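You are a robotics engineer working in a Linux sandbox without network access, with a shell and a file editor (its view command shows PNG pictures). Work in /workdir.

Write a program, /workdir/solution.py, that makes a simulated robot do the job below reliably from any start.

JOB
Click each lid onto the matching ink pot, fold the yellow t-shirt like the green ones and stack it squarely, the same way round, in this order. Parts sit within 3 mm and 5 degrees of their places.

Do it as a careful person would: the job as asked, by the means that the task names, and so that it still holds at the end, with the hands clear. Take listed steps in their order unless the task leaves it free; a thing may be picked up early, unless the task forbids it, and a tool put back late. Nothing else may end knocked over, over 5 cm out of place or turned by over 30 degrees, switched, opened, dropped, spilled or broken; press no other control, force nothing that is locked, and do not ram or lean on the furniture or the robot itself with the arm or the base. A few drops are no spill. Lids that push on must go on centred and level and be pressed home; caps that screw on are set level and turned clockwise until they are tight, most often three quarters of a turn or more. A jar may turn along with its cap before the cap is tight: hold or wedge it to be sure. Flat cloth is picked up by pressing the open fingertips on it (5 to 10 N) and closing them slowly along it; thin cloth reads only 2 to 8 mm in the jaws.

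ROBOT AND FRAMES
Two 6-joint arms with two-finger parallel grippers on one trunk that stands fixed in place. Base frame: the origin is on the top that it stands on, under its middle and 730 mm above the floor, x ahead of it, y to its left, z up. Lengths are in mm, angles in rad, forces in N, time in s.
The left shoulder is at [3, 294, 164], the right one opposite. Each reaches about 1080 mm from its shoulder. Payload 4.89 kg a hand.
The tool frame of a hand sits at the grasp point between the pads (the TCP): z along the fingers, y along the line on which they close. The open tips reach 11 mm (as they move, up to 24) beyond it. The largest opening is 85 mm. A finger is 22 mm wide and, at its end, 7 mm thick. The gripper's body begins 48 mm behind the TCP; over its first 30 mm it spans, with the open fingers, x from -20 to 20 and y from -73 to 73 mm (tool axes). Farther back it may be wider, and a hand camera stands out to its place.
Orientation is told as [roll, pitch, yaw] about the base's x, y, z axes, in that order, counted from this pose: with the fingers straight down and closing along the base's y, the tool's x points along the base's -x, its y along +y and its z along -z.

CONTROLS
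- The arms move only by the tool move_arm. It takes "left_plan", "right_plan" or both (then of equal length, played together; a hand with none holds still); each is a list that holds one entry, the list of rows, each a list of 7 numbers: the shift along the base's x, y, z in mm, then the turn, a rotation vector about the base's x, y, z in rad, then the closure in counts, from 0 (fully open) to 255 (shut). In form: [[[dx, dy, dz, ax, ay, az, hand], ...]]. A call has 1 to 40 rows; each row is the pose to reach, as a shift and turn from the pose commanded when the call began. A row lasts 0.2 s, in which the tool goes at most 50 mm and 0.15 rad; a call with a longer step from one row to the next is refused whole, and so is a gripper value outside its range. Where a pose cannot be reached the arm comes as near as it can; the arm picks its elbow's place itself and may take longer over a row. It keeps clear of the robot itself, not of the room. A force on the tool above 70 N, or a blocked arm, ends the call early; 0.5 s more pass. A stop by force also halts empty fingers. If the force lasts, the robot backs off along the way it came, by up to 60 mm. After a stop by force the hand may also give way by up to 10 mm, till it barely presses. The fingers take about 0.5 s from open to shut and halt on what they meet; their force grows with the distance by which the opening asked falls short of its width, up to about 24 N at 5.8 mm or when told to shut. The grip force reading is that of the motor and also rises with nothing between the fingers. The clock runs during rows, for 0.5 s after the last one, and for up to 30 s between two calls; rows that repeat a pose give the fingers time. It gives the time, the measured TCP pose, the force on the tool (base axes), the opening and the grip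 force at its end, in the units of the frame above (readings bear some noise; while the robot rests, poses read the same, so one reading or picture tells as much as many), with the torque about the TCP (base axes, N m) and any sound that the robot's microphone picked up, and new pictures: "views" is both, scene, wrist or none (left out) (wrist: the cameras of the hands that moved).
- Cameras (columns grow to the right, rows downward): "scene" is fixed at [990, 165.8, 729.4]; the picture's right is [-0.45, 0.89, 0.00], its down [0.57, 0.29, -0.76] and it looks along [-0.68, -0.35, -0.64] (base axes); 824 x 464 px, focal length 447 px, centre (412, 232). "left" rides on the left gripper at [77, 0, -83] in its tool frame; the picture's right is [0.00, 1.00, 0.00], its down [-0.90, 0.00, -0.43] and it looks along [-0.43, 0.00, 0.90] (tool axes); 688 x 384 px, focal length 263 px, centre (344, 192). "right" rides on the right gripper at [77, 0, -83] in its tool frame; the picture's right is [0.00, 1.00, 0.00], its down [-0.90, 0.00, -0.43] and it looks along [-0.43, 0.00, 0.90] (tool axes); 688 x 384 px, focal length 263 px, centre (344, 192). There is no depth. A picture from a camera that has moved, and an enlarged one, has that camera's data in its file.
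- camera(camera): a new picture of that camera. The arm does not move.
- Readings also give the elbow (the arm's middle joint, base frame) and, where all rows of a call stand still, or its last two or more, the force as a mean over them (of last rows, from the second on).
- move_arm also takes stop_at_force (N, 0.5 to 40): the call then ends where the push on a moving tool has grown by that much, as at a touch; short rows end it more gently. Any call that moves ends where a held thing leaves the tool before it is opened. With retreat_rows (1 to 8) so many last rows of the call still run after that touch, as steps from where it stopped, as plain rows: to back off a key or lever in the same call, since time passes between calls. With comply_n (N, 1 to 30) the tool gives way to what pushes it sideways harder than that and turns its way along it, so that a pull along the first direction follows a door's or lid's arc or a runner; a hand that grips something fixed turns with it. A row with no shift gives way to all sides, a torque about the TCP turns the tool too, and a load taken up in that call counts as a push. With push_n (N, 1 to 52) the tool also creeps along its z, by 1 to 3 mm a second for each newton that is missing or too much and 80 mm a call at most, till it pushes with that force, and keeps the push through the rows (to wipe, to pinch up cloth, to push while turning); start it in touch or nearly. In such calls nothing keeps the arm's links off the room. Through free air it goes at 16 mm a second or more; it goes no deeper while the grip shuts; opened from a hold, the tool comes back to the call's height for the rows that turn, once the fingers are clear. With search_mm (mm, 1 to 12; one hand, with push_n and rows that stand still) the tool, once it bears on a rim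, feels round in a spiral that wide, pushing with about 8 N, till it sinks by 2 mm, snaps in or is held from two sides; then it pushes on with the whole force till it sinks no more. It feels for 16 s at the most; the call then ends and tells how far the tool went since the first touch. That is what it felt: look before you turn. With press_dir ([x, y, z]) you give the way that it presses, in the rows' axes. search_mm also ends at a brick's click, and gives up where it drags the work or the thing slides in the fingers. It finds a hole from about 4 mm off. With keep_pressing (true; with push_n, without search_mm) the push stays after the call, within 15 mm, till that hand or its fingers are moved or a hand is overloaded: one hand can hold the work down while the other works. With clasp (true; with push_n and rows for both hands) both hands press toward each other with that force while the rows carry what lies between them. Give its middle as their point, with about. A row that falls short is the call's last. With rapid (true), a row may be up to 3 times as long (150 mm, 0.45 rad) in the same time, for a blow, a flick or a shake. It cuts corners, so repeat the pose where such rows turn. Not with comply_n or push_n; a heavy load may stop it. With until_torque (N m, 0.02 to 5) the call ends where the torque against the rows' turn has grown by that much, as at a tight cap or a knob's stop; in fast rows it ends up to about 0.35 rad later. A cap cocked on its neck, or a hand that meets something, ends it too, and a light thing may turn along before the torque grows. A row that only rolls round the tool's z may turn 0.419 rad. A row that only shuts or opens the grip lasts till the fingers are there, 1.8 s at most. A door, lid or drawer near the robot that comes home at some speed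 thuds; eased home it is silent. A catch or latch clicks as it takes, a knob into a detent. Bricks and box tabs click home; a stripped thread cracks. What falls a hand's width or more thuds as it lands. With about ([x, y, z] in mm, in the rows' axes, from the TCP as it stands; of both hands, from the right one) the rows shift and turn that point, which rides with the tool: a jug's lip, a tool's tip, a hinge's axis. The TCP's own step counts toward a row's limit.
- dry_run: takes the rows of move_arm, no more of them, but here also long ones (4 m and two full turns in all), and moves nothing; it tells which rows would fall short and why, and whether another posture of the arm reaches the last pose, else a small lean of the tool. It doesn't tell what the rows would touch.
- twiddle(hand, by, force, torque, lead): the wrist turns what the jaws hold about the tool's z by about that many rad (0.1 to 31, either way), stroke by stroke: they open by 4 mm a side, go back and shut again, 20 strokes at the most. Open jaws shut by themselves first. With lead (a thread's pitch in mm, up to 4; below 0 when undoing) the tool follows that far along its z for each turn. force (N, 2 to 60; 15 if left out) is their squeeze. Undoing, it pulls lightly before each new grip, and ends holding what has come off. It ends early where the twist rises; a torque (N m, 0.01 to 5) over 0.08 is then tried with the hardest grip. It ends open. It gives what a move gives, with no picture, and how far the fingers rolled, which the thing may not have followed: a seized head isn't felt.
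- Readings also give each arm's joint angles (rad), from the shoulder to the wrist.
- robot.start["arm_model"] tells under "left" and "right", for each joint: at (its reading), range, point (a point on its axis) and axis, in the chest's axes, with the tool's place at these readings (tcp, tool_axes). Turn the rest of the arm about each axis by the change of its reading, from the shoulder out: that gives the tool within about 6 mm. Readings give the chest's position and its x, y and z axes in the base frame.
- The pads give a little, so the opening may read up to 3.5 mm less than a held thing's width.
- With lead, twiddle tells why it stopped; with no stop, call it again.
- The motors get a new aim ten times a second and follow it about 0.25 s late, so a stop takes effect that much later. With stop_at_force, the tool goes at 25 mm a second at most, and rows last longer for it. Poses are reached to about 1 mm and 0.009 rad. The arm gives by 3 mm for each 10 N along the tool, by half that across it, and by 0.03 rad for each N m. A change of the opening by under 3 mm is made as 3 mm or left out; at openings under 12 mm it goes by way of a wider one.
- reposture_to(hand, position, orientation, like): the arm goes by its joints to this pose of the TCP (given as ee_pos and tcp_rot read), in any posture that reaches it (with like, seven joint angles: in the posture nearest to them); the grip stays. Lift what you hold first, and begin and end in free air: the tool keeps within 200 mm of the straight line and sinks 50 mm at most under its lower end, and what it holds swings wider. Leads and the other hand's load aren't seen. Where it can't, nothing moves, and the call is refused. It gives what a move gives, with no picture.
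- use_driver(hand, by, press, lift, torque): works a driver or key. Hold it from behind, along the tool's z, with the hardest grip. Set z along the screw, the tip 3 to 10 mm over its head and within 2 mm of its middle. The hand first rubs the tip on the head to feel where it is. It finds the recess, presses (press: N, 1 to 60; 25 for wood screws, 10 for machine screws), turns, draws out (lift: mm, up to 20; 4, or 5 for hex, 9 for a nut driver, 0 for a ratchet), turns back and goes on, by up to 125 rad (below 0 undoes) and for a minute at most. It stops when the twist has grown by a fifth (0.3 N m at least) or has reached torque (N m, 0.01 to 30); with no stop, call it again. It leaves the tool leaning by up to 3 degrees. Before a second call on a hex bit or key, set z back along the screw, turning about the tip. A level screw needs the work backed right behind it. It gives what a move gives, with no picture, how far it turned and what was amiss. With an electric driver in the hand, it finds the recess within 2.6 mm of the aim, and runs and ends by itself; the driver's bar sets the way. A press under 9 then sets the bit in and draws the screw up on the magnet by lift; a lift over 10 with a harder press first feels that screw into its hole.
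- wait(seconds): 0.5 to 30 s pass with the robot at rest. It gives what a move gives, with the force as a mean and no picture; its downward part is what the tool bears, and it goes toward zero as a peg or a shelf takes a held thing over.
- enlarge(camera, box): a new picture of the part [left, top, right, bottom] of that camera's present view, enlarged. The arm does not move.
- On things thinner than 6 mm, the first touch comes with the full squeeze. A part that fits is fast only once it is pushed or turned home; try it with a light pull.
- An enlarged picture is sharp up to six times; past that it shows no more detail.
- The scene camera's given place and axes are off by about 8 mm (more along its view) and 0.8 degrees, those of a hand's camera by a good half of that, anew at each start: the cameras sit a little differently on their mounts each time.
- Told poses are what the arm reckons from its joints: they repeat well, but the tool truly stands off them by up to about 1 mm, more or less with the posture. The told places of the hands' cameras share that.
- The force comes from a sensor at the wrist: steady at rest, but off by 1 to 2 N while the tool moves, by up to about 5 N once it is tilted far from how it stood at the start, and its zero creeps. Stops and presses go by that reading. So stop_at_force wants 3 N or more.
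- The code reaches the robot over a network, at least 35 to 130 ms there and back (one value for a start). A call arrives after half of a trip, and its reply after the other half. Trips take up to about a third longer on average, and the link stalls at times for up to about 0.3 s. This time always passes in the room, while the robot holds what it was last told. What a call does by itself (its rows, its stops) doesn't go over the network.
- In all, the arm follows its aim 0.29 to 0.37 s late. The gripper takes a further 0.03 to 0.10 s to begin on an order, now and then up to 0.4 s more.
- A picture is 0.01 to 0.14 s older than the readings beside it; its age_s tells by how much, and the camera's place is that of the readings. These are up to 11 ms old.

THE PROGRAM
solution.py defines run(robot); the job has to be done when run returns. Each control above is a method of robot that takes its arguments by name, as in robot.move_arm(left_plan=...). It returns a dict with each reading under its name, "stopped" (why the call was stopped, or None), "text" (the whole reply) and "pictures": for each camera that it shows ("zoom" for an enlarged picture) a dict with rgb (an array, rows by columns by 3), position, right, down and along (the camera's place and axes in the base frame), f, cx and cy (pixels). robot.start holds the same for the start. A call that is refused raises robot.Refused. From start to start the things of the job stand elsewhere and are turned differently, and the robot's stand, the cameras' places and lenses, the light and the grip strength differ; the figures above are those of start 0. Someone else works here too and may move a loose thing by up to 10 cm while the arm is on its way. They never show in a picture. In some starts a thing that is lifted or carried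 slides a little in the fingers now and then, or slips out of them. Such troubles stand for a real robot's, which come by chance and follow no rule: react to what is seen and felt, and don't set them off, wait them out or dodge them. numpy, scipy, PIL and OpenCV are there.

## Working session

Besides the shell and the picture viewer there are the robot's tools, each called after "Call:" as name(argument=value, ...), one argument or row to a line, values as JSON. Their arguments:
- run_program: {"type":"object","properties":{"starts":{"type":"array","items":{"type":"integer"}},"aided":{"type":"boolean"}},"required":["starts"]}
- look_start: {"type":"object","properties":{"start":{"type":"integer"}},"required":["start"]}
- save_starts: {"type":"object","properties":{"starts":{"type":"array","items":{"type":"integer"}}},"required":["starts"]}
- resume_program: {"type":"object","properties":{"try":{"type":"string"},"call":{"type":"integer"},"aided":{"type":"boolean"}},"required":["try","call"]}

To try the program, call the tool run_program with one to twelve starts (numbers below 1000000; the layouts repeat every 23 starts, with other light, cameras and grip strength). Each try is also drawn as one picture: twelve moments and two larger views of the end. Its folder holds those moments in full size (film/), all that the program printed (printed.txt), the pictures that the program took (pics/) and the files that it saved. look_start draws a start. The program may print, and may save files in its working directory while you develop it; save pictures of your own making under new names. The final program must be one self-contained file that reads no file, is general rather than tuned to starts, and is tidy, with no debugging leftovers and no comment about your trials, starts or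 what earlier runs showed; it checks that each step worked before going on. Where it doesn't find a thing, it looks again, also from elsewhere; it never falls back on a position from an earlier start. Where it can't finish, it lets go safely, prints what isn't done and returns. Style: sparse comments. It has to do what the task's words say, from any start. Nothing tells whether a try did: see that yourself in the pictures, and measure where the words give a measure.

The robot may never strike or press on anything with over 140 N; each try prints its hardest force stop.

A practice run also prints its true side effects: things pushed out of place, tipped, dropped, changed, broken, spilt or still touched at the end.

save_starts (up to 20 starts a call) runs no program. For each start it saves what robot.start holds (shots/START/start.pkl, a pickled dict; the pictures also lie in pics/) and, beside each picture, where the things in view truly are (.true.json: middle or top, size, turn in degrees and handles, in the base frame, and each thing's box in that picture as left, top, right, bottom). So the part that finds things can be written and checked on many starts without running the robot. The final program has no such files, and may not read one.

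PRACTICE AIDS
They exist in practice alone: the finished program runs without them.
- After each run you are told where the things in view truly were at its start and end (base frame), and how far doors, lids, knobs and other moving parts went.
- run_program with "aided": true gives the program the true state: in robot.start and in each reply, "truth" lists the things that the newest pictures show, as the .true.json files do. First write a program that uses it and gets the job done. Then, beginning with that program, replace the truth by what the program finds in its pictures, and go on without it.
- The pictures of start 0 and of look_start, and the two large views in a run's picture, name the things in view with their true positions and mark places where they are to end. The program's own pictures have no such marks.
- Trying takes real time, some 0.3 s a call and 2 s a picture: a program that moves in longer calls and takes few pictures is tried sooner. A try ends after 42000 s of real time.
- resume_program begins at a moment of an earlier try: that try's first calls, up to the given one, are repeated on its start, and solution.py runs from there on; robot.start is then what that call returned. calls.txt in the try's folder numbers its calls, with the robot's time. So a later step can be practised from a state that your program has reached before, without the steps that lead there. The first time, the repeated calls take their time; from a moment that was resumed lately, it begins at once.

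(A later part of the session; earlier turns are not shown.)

```bash
cd /workdir; ls src; wc -l src/*.py; cat build.sh; cat src/f_shirt.py
```

```text
a_geo.py
b_ink.py
body.py
c_lids.py
core.py
d_see.py
dev.py
e1.py
e2.py
e3.py
e4.py
e5.py
e6.py
e7.py
e_hands.py
f_shirt.py
g_job.py
kin.py
l1.py
l2.py
l3.py
l4.py
l5.py
vis.py
x1.py
x2.py
x3.py
x4.py
x5.py
xdev.py
   468 src/a_geo.py
   194 src/b_ink.py
    30 src/body.py
   362 src/c_lids.py
   105 src/core.py
   216 src/d_see.py
    55 src/dev.py
    17 src/e1.py
    14 src/e2.py
    20 src/e3.py
    23 src/e4.py
    13 src/e5.py
    68 src/e6.py
    21 src/e7.py
   191 src/e_hands.py
   129 src/f_shirt.py
   397 src/g_job.py
    53 src/kin.py
    33 src/l1.py
    35 src/l2.py
    25 src/l3.py
     3 src/l4.py
    52 src/l5.py
    17 src/vis.py
    54 src/x1.py
    68 src/x2.py
    96 src/x3.py
    36 src/x4.py
    44 src/x5.py
    31 src/xdev.py
  2870 total
#!/bin/bash
cd /workdir
cat src/a_geo.py src/b_ink.py src/c_lids.py src/d_see.py src/e_hands.py $(ls src/f_*.py src/g_*.py 2>/dev/null) > lib.py
cat lib.py src/dev.py "$@" > solution.py
echo "def say(*a): print(*a)" >> lib.py
python -m pyflakes solution.py 2>/dev/null
python -c "import ast;ast.parse(open('/workdir/solution.py').read())"


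# ---------------------------------------------------------------- the shirt's ways

def lay_ways(picks, facing, end, angle, over, hang, span, skews=(0, 0), flap=0.0):
    """Two hands' stops that lift the cloth by two points and draw it out over the table toward an end.

    With over, the hands go on across where the cloth lay. With a flap, they stay so high until just before the end."""
    d, middle = level(angle), at(np.mean(picks, 0), 0)
    later = facing + wrap(angle + np.pi * (not over) - facing)
    apart = min(norm(picks[0] - picks[1]) / 2, span / 2 - 40)
    run = hang + 55
    last = [(run - 95, flap + 8, 0.3), (run - 28, flap, 0.3), (run - 10, 0.6 * flap, 0.4)] if flap else []
    ways = []
    for pick, skew in zip(picks, skews):
        side, sign = np.sign((pick - middle) @ level(facing + np.pi / 2)), 1 if over else -1
        first, across = side * level(facing + np.pi / 2), side * level(later + np.pi / 2)
        mid = (facing + later) / 2
        ways.append([stop(pick, 0, facing + skew), stop((pick + middle + apart * first) / 2, 0.45 * hang, facing + skew / 2),
                     stop((middle + end - run * d) / 2 + side * apart * level(mid + np.pi / 2), hang + 20, mid, 0.15 * sign),
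                     stop(end - run * d + apart * across, hang + 30, later, 0.3 * sign),
                     *(stop(end + (s - run) * d + span / 2 * across, z, later, t * sign) for s, z, t in
                       ((0, hang + 30, 0.3), (35, hang - 5, 0.3), (110, hang - 55, 0.3), *last, (run, 12, 0.6)))])
    return ways


def drag_ways(picks, inward, distance):
    """Stops that draw the cloth over the table by an edge."""
    return [[stop(p - u * distance * inward, z, heading(inward), t) for u, z, t in ((0, 0, 0), (0.1, 16, -0.2), (0.8, 16, -0.4), (1, 8, -0.6))]
            for p in picks]


def sleeve_ways(lie, cuffs):
    """Stops that draw both sleeves out flat."""
    ways = []
    for s in (1, -1):
        facing = heading(-s * lie.left)
        start, end = (p - 28 * s * lie.left + 10 * lie.down for p in (cuffs[s], lie.spot(s * CUFF[0], CUFF[1])))
        ways.append([stop(start, 0, facing), stop(start, 12, facing, -0.15), stop(end, 8, facing, -0.45)])
    return ways


def side_ways(lie, s, cuff, hem, z, skews=(0, 0)):
    """Stops that fold one side in."""
    ways = []
    for p, height, skew in zip((cuff - 32 * s * lie.left + 10 * lie.down, hem - 26 * s * lie.left - 16 * lie.down), (z, 11.0), skews):
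        reach = s * lie.local(p)[0] - HALF
        way = np.array(arc(p, p - (2 * reach - 2) * s * lie.left, heading(-s * lie.left), 0.75 * reach + 6, height, 0.6))
        ways.append(way + np.outer(np.linspace(skew, 0.6 * skew, len(way)), [0, 0, 0, 1, 0]))
    return ways


def half_ways(lie, ends, half, slide):
    """Stops that take the strip by its hem, draw it on by some mm, and bring the hem to the shoulders."""
    ways = []
    for s in (1, -1):
        pick, start, end = (lie.spot(s * (half - 27), down) for down in (ends[s] - 32, ends[s] - 32 + slide, 44 + slide))
        way = arc(start, end, lie.angle + np.pi, 135, 24, 0.6)
        ways.append([stop(pick, 0, way[0][3]), way[0] + [0, 0, 14, 0, 0], *way[1:]] if slide else way)
    return ways


def stack_ways(lie, length, half, goal, top):
    """Stops that take the folded shirt by its shoulders and lay it over, its neck to come where some axes begin."""
    hang, later, ways = length - 29, lie.angle + wrap(goal.angle + np.pi - lie.angle), []
    for s in (1, -1):
        pick = lie.spot(s * (half - 27), 37.0)
        end = goal.spot(-s * (half - 27), LAND)
        up = pick + 0.6 * hang * lie.down
        ways.append([stop(pick, 0, lie.angle, -0.2), stop(pick + 0.25 * hang * lie.down, 0.62 * hang, lie.angle, -0.1),
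                     stop(up, hang + top + 25, lie.angle),
                     *(stop(end + u * goal.down, top + z, later, t) for u, z, t in (
                         (hang + 4, hang + 25, 0), (hang - 10, hang - 4, 0.1), (0.5 * hang, 0.72 * hang + 10, 0.3),
                         (0.15 * hang, 0.36 * hang + 14, 0.4), (0, 17, 0.1)))])
    return ways


class Table:
    """Where cloth may lie: on and behind the mat, clear of the pile, the pots and the robot."""

    def __init__(self, mat, pots):
        middle, angle, self.length, self.width = mat
        angle += np.pi / 2 if level(angle + np.pi / 2) @ (middle - BASES["right"] / 2) > 0 else -np.pi / 2
        self.axes, self.pots, self.front, self.pile = Lie(middle, angle), np.array(pots).reshape(-1, 3), self.width / 2, None

    def things(self, shift=0.0):
        """The pots and the pile, this perhaps shifted, as capsules."""
        pile, z = self.pile, self.pile.top / 2
        across = np.linspace(-1, 1, 5) * (pile.width / 2 - z + 5)
        ends = [np.vstack([pile.lie.spot(across, 0 * across + s * (pile.length / 2 - z + 7)) + shift + z * Z,
                           self.pots * [1, 1, 0] + 22 * Z]) for s in (1, -1)]
        return *ends, np.r_[[z] * 5, [22.0] * len(self.pots)]

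    def clearance(self, points):
        across, ahead = self.axes.local(points)
        spare = [self.front - 8 - ahead, ahead + self.width / 2 + 260, self.length / 2 + 35 - across, self.length / 2 + 60 + across,
                 self.pile.distance(points) - 20, norm(points[..., :2]) - 75]
        spare += [norm((points - base)[..., :2]) - 100 for base in BASES.values()]
        spare += [norm((points - pot)[..., :2]) - 50 for pot in self.pots]
        return np.min(spare, 0)

    def places(self, shape, grips, turns):
        """Lies in which a shape is clear and both arms are likely to reach some points, the best first."""
        offsets = np.stack(np.meshgrid(np.arange(-160, 181, 10.0), np.arange(-260, 121, 10.0)), -1).reshape(-1, 2)
        middles = self.axes.spot(*offsets.T)
        found = []
        for angle in self.axes.angle + np.array(turns):
            lie = Lie(-shape[:, 1].mean() * level(angle), angle)
            spare = self.clearance(middles[:, None] + lie.spot(*shape.T)).min(1)
            points = (middles[:, None] + lie.spot(*grips.T))[..., :2]
            reach = np.stack([norm(points - base[:2]) for base in BASES.values()] + [norm(points) + 60])
            cost = (np.maximum(20 - spare, 0) / 18) ** 2 + ((np.maximum(360 - reach, 0) / 110) ** 2).sum(0).max(1)
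            cost += ((np.maximum(reach[:2] - 780, 0) / 160) ** 2).sum(0).max(1)
            cost[spare < -2] = np.inf
            for _ in range(3):
                k = cost.argmin()
                if np.isfinite(cost[k]):
                    found.append((cost[k], Lie(middles[k] + lie.neck, angle)))
                cost[norm(middles - middles[k]) < 45] = np.inf
        return sorted(found, key=lambda place: place[0])

    def brink(self, lie, beyond):
        """Where the middle line of some axes passes the table's edge by so many mm."""
        return lie.spot(0, (self.front + beyond - self.axes.local(lie.neck)[1]) / (lie.down @ self.axes.down))


def both_sides(points):
    points = along(np.array(points, float), np.arange(0, len(points) - 0.9, 1 / 3))
    return np.vstack([points, points * [-1, 1]])
```

```bash
cd /workdir; cat src/g_job.py
```

```text
# ---------------------------------------------------------------- the shirt

FLAT = both_sides([*SHAPE, (0, HEM[1])])
HUNG = both_sides([(0, 0), (250, 0), (250, 45), (180, 75), (180, 400), (0, 400)])
HALF, PILE_TOP = 94.0, 42.0
LAND, BEYOND, FLAP = 62.0, 22.0, 135.0


def cheapest(choices, enough=1.5):
    """The best of some (extra cost, function that plans a pinch), which are tried in their order."""
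    best, least = None, np.inf
    for extra, plan in sorted(choices, key=lambda choice: choice[0]):
        if least < extra + enough or np.isinf(extra):
            break
        choice = plan()
        if choice.cost + extra < least:
            best, least = choice, choice.cost + extra
    return best, least


class Shirt:
    def __init__(self, arms, pots):
        self.arms, self.pots = arms, pots
        self.table = self.spot = self.held = None
        self.goals = []

    def plan(self, ways, shift=0.0, **options):
        return partial(pinch, self.arms, self.table.things(shift), *ways, **options)

    def ready(self, choices):
        """Brings the hands over the cloth for the best of some pinches that they can do; gives that pinch or None."""
        for _ in range(4):
            grip, cost = cheapest(choices)
            say('ready', cost)  # dev
            if grip is None or grip.approach():
                return grip
        return None

    # looking

    def picture(self, spot, distance, radius, hands=HANDS):
        hand = self.arms.view(at(spot, 0), distance, hands, radius=radius) or "scene"
        pic = self.arms.picture(hand)
        return {**pic, "robot": robot_pixels(self.arms, hand, pic)}

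    def look(self, distance=570, radius=230, z=5.0, tag=''):
        """The shirt's outline, seen whole if that can be done."""
        best = None
        for attempt in range(4):
            pic = self.picture(self.spot, distance + 40 * attempt, radius + 25 * attempt, HANDS[::1 if attempt % 2 else -1])
            shirt = find_shirt(pic, self.spot, z=z)
            devlook(self, tag, pic, shirt)  # dev
            if shirt is None:
                seen = find_shirt(self.arms.picture("scene"), self.table.axes.neck, 650, 15.0)
                self.spot = self.table.axes.spot(350 * (attempt - 1), -150) if seen is None else seen.middle
                continue
            self.spot = shirt.middle
            best = shirt if best is None or shirt.cut < best.cut else best
            if best.cut < 25:
                break
        if best is None:
            raise Unfinished("the yellow shirt was not found")
        return best

    def look_pile(self, *spots):
        for spot in spots:
            for distance in (470, 540):
                pile = find_pile(self.picture(spot, distance, 150, HANDS[::-1]), spot, 330, PILE_TOP)
                devpile(self, pile)  # dev
                if pile is None:
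                    break
                spot = pile.lie.neck
                if pile.cut < 25 and abs(pile.length - HEM[1] / 2) < 30 and abs(pile.width / 2 - HALF) < 20:
                    self.table.pile = pile
                    return pile
        raise Unfinished("the pile of green shirts was not found")

    def survey(self):
        scene = self.arms.picture("scene")
        mat = find_mat(scene)
        spots = [at(spot, 0) for spot in ((450, -250), (450, 200), (250, -600))]
        spot = mat.middle if mat else spots.pop(0)
        for _ in range(4):
            pic = self.picture(spot, 560, 270)
            mat = find_mat(pic, spot)
            if mat and norm(mat.middle - spot) < 70:
                break
            spot = mat.middle if mat else spots.pop(0) if spots else spot
        else:
            raise Unfinished("the table could not be made out")
        self.table = table = Table(rectangle(mat.outline), self.pots)
        _, inner, outer = find_edges(pic, table.axes, table.width / 2)
        table.front = inner + np.clip(outer - inner, 10, 60)
        say('table', table.axes.neck, np.degrees(table.axes.angle), table.length, table.width, inner, outer)  # dev
        self.look_pile(*(table.axes.spot(*spot) for spot in ((-350, 90), (-350, -200), (0, 0), (350, 0))))
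        seen = find_shirt(scene, table.axes.neck, 650, 30.0)
        self.spot = seen.middle if seen else table.axes.spot(-350, -200)
        self.choose_goals()

    def choose_goals(self):
        """Ranks the places at which the shirt could be folded."""
        table = self.table
        turns = np.radians([0, 7, 14, 21, -7])
        places = [(cost + 8 * abs(skew), goal) for skew in turns
                  for cost, goal in table.places(FLAT, both_sides([(200, 125), (135, 420)]), [np.pi - skew])[:2]]
        self.goals = sorted(((cost + self.fold_cost(goal), goal) for cost, goal in places), key=lambda goal: goal[0])
        say('goals', [(round(c, 1), g.neck[:2], round(np.degrees(g.angle - table.axes.angle))) for c, g in self.goals])  # dev

    def fold_cost(self, lie):
        cost = cheapest(self.half_choices(lie, {1: HEM[1], -1: HEM[1]}, HALF))[1]
        for s in (-1, 1):
            if np.isfinite(cost):
                cost += cheapest(self.side_choices(lie, s, lie.spot(s * CUFF[0], CUFF[1]), lie.spot(s * HEM[0], HEM[1]), 14.0), 3)[1]
        return min(cost, 60)

    # spreading

    def fetch(self, shirt, tip, outward, goal):
        """Drags the shirt a little way by one tip."""
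        pick = tip - 20 * outward
        via = (pick + goal) / 2
        for base in BASES.values():
            via = via + max(0.0, 260 - norm((via - base)[:2])) * unit(at(via - base, 0))
        choices = []
        for skew in (0, 0.5, -0.5, 1.0, -1.0):
            first = heading(outward) + np.pi / 2 + skew
            for share in (1, 0.5):
                last = first + share * wrap(heading(goal - shirt.middle) - heading(outward))
                way = [stop(pick, 0, first), stop(pick + 0.15 * (via - pick), 40, first), stop(via, 50, (first + last) / 2), stop(goal, 12, last)]
                choices.append((2 * abs(skew) + 2 * (1 - share), self.plan([way], opening=50, sweep=0)))
        grip = self.ready(choices)
        if grip is None:
            raise Unfinished("the shirt is out of reach")
        if grip.take():
            grip.move(step=25)
            self.spot = grip.tips(grip.hands[0]) + 150 * unit(shirt.middle - grip.tips(grip.hands[0]))
        grip.release(40)

    def hang_and_lay(self, grip, span, leeway=35.0):
        """Lifts, stretches the edge between the hands, and lays the cloth; true if that edge was as wide as thought."""
        fits = False
        if grip.take() and grip.move({h: way[1:4] for h, way in grip.ways.items()}):
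            ways = grip.ways
            out = {h: np.r_[unit(ways[h][4, :2] - ways[OTHER[h]][4, :2]), 0, 0, 0] for h in HANDS}
            grip.move({h: [ways[h][4] + leeway * out[h]] for h in HANDS}, step=5, ramp=1, stop_at_force=3.5)
            width = norm(grip.tips("left") - grip.tips("right"))
            fits = abs(width - span - 10) < leeway
            say('span', width, span)  # dev
            devpeek(self, 'hang', (grip.tips("left") + grip.tips("right")) / 2 - 200 * Z)  # dev
            later = {h: ways[h][4:] + (width - 6 - span) / 2 * out[h] for h in HANDS}
            if not fits and len(ways["left"]) > 8:
                later = {h: np.vstack([way[:3], way[3] * [1, 1, 0.1, 1, 2]]) for h, way in later.items()}
            if grip.holding() and grip.move({h: way[:3] for h, way in later.items()}, step=18):
                grip.move({h: way[3:] for h, way in later.items()}, step=26)
            self.held = [at(grip.tips(h), 0) for h in HANDS]
            self.spot = at(np.mean([way[[1, -1], :2] for way in later.values()], (0, 1)), 0)
        grip.release()
        return fits

    def by_cuffs(self, picks, facing):
        """Lays the shirt toward the table's edge, so that the part above its cuffs hangs over it and unfolds."""
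        grip = self.ready([(cost + 3 * abs(skew), self.plan(
            lay_ways(picks, facing, self.table.brink(goal, BEYOND), goal.angle + np.pi, True, 325, 450, (0, skew), FLAP),
            opening=46, sweep=0, inward=0.3)) for cost, goal in self.goals for skew in (0, 0.7, -0.7)])
        if grip:
            self.hang_and_lay(grip, 450)
        return bool(grip)

    def by_edge(self, picks, facing, over, span, leeway, **options):
        """Lays the shirt out by any two points, if it can toward where it is to be folded."""
        aside = self.table.places(HUNG, both_sides([(span / 2, 20), (span / 2, 380)]), np.arange(-4, 5) * 0.65)
        ends = [(cost, goal.spot(0, HEM[1] - 24), goal.angle) for cost, goal in self.goals if span < 300]
        ends += [(cost + 25 + 4 * abs(wrap(lie.angle - self.table.axes.angle)), lie.neck, lie.angle + np.pi) for cost, lie in aside]
        grip = self.ready([(cost, self.plan(lay_ways(picks, facing, end, angle, over, 415, span), inward=0.3, **options))
                           for cost, end, angle in ends])
        if grip:
            self.hang_and_lay(grip, span, leeway)
        return bool(grip)

    def by_tips(self, shirt, attempt):
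        """Takes a crumpled shirt by two of its tips."""
        axes, tips = self.table.axes, shirt.tips()
        if len(tips) < 2:
            tips = [(p, unit(p - shirt.middle), 0.1) for p in shirt.outline[::20]]
        pair = max(((a, b) for a in tips for b in tips), key=lambda ab: norm(ab[0][0] - ab[1][0]) + 200 * (ab[0][2] + ab[1][2]))
        if self.held:
            first = min(tips, key=lambda tip: norm(tip[0] - self.held[attempt % 2]))
            normal = np.cross(Z, unit(self.held[0] - self.held[1]))
            pair = first, max(tips, key=lambda tip: abs((tip[0] - first[0]) @ normal) + 300 * tip[2])
        pair = sorted(pair, key=lambda tip: -tip[0] @ (axes.left + (1.5 if attempt == 0 else 0.3) * axes.down))
        pair = devpair(self, pair, attempt)  # dev
        picks = [tip - 20 * outward for tip, outward, _ in pair]
        facing = heading(picks[0] - picks[1]) - np.pi / 2
        if norm(picks[0] - picks[1]) > 240:
            if self.by_edge(picks, facing, True, 380, 75, opening=46, sweep=0) if self.held else self.by_cuffs(picks, facing):
                return
        self.held = None
        far = axes.local(picks[0])[0] < -120 or attempt == 0
        tip, goal = (pair[0], axes.spot(60, 40)) if far else (pair[1], axes.spot(-150, -20))
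        self.fetch(shirt, *tip[:2], tip[0] + min(DRAG, norm(goal - tip[0])) * unit(goal - tip[0]))

    def draw_back(self, body):
        """Draws the shirt by its hem until it lies as far from the table's edge as it should."""
        lie, axes = body.square, self.table.axes
        goal = min(self.goals, key=lambda goal: goal[0] + 60 * abs(wrap(goal[1].angle - lie.angle)))[1]
        picks = [body.hem[s] - 22 * s * lie.left - 24 * lie.down for s in (1, -1)]
        least = (self.table.brink(lie, -22) - lie.neck) @ lie.down
        wanted = max(least, (goal.neck - lie.neck) @ lie.down)
        if not FLAP: wanted = least = 265  # dev
        say('draw', least, wanted)  # dev
        grip = self.ready([(extra, self.plan(drag_ways(picks, -lie.down, distance), inward=0.2, strict=1.0))
                           for extra, distance in ((0, wanted), (2, (wanted + least) / 2), (4, least))])
        if grip is None:
            return False
        if grip.take():
            grip.move(step=16)
        grip.release()
        self.spot = lie.spot(0, 215 + wanted)
        return True

    def smooth_sleeves(self, body):
        grip = self.ready([(0, self.plan(sleeve_ways(body.lie, body.cuff)))])
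        if grip:
            if grip.take() and grip.move({h: way[1:2] for h, way in grip.ways.items()}):
                grip.move({h: way[2:] for h, way in grip.ways.items()}, step=8, ramp=1, stop_at_force=3.5)
            grip.release()

    def spread(self):
        """Lays the shirt out flat on its front, with its neck away from the robot."""
        axes, smoothed = self.table.axes, False
        for attempt in range(TRIES):
            shirt = self.look(*(() if attempt else (420, 130, 12.0)), tag='spread')
            body = Body(shirt)
            lie = body.lie
            span = (body.cuff[1] - body.cuff[-1]) @ lie.left
            lined = abs(wrap(lie.angle - axes.angle - np.pi)) < 0.6
            say('body', round(body.fit, 2), body.collar, round(body.length), body.print, round(span), shirt.area)  # dev
            if body.fit < 0.86:
                self.by_tips(shirt, attempt)
                continue
            if lined and body.print < 400 and axes.local(body.square.neck)[1] > self.table.front + 15 and self.draw_back(body):
                continue
            if body.length > 400 and body.print < 400:
                if lined and (span > SPAN or smoothed):
                    return body
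                if lined and span > 380:
                    self.smooth_sleeves(body)
                    smoothed = True
                    continue
                if self.by_cuffs([body.cuff[s] - 22 * s * lie.left for s in (1, -1)], lie.angle + np.pi):
                    continue
            lie = body.square
            picks = [body.hem[s] - 18 * s * lie.left - 24 * lie.down for s in (1, -1)]
            if not self.by_edge(picks, lie.angle + np.pi, body.print > 400 or body.length < 400, 284, 35):
                self.by_tips(shirt, attempt)
        raise Unfinished("the shirt could not be spread out")

    # folding

    def side_choices(self, lie, s, cuff, hem, z):
        return [(up / 30 + 2 * abs(a) + 2 * abs(b), self.plan(side_ways(lie, s, cuff, hem - up * lie.down, z, (a, b))))
                for up in (0, 50, 100) for a in (0, 0.6, -0.6) for b in (0, 0.6, -0.6)]

    def half_choices(self, lie, ends, half):
        return [(slide / 30, self.plan(half_ways(lie, ends, half, slide), opening=46, inward=0.3, strict=1.5)) for slide in (0, 50)]

    def fold_sides(self, body):
        lie = body.lie
        for k, s in enumerate((-1, 1)):
            for _ in range(3):
                grip = self.ready(self.side_choices(lie, s, body.cuff[s], body.hem[s], 12.0 + 6 * k))
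                if grip is None:
                    raise Unfinished("a side of the shirt is out of reach")
                held = grip.take()
                if held:
                    grip.move(step=22)
                grip.release()
                shirt = self.look(tag='side')
                edge = shirt.outline * [1, 1, 0]
                across, down = lie.local(edge)
                for side in (1, -1):
                    body.cuff[side] = edge[np.argmax(side * across - 0.25 * down - 999 * (down > 240))]
                    body.hem[side] = edge[np.argmax(side * across + down)]
                if held:
                    break
        return shirt

    def fold_half(self, shirt, lie):
        for _ in range(3):
            lie, length, width = box_of(shirt, lie)
            lie = Lie(lie.spot(0, 8.0), lie.angle)
            across, down = lie.local(shirt.points * [1, 1, 0])
            ends = {s: down[np.abs(across - s * (width / 2 - 27)) < 8].max() for s in (1, -1)}
            say('strip', length, width, ends)  # dev
            grip = self.ready(self.half_choices(lie, ends, width / 2))
            if grip is None:
                raise Unfinished("the shirt's hem is out of reach")
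            held = grip.take(depth=12)
            if held:
                grip.move(step=28)
            grip.release(30)
            if held:
                self.spot = lie.spot(0, 110.0)
                return lie
            shirt = self.look(tag='side')
        raise Unfinished("the shirt's hem could not be gripped")

    # stacking

    def shove_choices(self, start, toward, distance):
        """Ways to slide the pile, from where its middle is, along one of its axes with the open fingertips."""
        pile, choices = self.table.pile, []
        face = start - ((pile.length if abs(toward @ pile.lie.down) > 0.7 else pile.width) / 2 + 6) * toward
        for flip, pitch in ((0, 0.3), (0, 0.55), (np.pi, 0.3), (np.pi, 0.55), (np.pi, 0.8)):
            r = lean(tool(heading(toward) + flip), toward, pitch)
            p = face - 11 * (np.cos(pitch) + np.sin(pitch)) * toward + (5 + 11 * (np.cos(pitch) + np.sin(pitch))) * Z
            way = np.array([p + u * toward + z * Z for u, z in ((-30, 110), (-22, 0), (distance / 2, 0), (distance, 0), (distance - 25, 110))])
            for hand in HANDS:
                cost, parking = self.arms.rate(hand, way[None], r)
                choices.append((cost[0] + 4 * (pitch - 0.3) + flip / 3, hand, parking[0], way, r))
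        return sorted((choice for choice in choices if np.isfinite(choice[0])), key=lambda choice: choice[0])

    def shove(self, shift):
        arms, pile = self.arms, self.table.pile
        toward, distance = unit(shift), norm(shift)
        if distance < 3:
            return
        for _, hand, parking, way, r in self.shove_choices(pile.lie.neck, toward, distance):
            if arms.enter(hand, way[0], r, parking, 0.0) and arms.possible({hand: [(p, r, 0.0) for p in way[1:]]}):
                done = arms.go(hand, (way[1],), step=25) and arms.go(hand, (way[1] + 30 * toward,), step=8) and arms.go(hand, (way[3],), step=16)
                pile.lie = Lie(pile.lie.neck + max(0.0, distance + (arms.pos(hand) - way[3]) @ toward) * toward, pile.lie.angle)
                say('shove', hand, done, shift, arms.force(hand), odd(arms.last))  # dev
                arms.go(hand, (arms.pos(hand) - 22 * toward,), (arms.pos(hand) - 25 * toward + 110 * Z,), step=25)
                if done:
                    return
                break
        raise Unfinished("the pile could not be moved")

    def stack_plan(self, lie, length, half, shift=0.0):
        pile = self.table.pile
        goal = Lie(pile.lie.spot(0, 8 - (length + 8) / 2) + shift, pile.lie.angle)
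        return self.plan(stack_ways(lie, length, half, goal, pile.top), shift, opening=51, inward=0.2, strict=3)

    def bundle(self, lie, z=15.0, tag='half'):
        shirt = self.look(400, 150, z, tag=tag)
        lie, length, width = box_of(shirt, lie)
        say('bundle', length, width)  # dev
        return shirt, Lie(lie.spot(0, 8.0), lie.angle), length - 8, width / 2

    def moves_of_pile(self, shirt, lie, length, half):
        """The two pushes, toward the robot and then sideways, that bring the pile within reach of both hands."""
        pile = self.table.pile
        side = pile.lie.left * np.sign((shirt.middle - pile.lie.neck) @ pile.lie.left)
        best, least = None, np.inf
        for extra, back, over in sorted((u / 130 + v / 70 + (v > 0), v, u) for u in (0, 70, 130, 170, 210, 250, 290, 330) for v in (0, 60, 120, 180)):
            first, second = -back * pile.lie.down, over * side
            end = pile.lie.neck + first + second
            others = np.vstack([shirt.outline, BASES["right"] + 110 * RING])
            if extra + 1.5 > least or min(pile.distance(others - first - u * second).min() for u in (0, 0.5, 1)) < 22:
                continue
            cost = extra + self.stack_plan(lie, length, half, first + second)().cost
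            for start, shift in ((pile.lie.neck, first), (end - second, second), (end, -second), (end - second, -first)):
                if cost < least and norm(shift) > 0:
                    cost += min((choice[0] for choice in self.shove_choices(start, unit(shift), norm(shift))), default=np.inf) / 2
            if cost < least:
                best, least = (first, second), cost
        say('moves', least, best)  # dev
        if best is None:
            raise Unfinished("both hands cannot reach the pile")
        return best

    def stack(self, lie):
        shirt, lie, length, half = self.bundle(lie)
        home = self.look_pile(self.table.pile.lie.neck).lie.neck
        for shift in self.moves_of_pile(shirt, lie, length, half):
            self.shove(shift)
        pile = self.look_pile(self.table.pile.lie.neck)
        grip = self.ready([(0, self.stack_plan(lie, length, half))])
        if grip and grip.take(9, 12):
            devpeek(self, 'bite', lie.spot(0, 100.), 170)  # dev
            grip.move({h: way[1:4] for h, way in grip.ways.items()}, step=22)
            devpeek(self, 'carry', (grip.tips('left') + grip.tips('right')) / 2 - 90 * Z, 170)  # dev
            grip.move({h: way[4:] for h, way in grip.ways.items()}, step=16)
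            devtruth(self, 'laid')  # dev
        if grip:
            grip.brush()
        self.spot = pile.lie.neck
        self.bundle(pile.lie, pile.top + 15, 'end')
        devtruth(self, 'brushed')  # dev
        for axis in (pile.lie.left, pile.lie.down):
            self.shove(((home - pile.lie.neck) @ axis) * axis)
        self.spot = pile.lie.neck
        self.bundle(pile.lie, pile.top + 15, 'end')
        devtruth(self, 'home')  # dev
        devpeek(self, 'end', pile.lie.neck + 50 * Z, 170)  # dev
```

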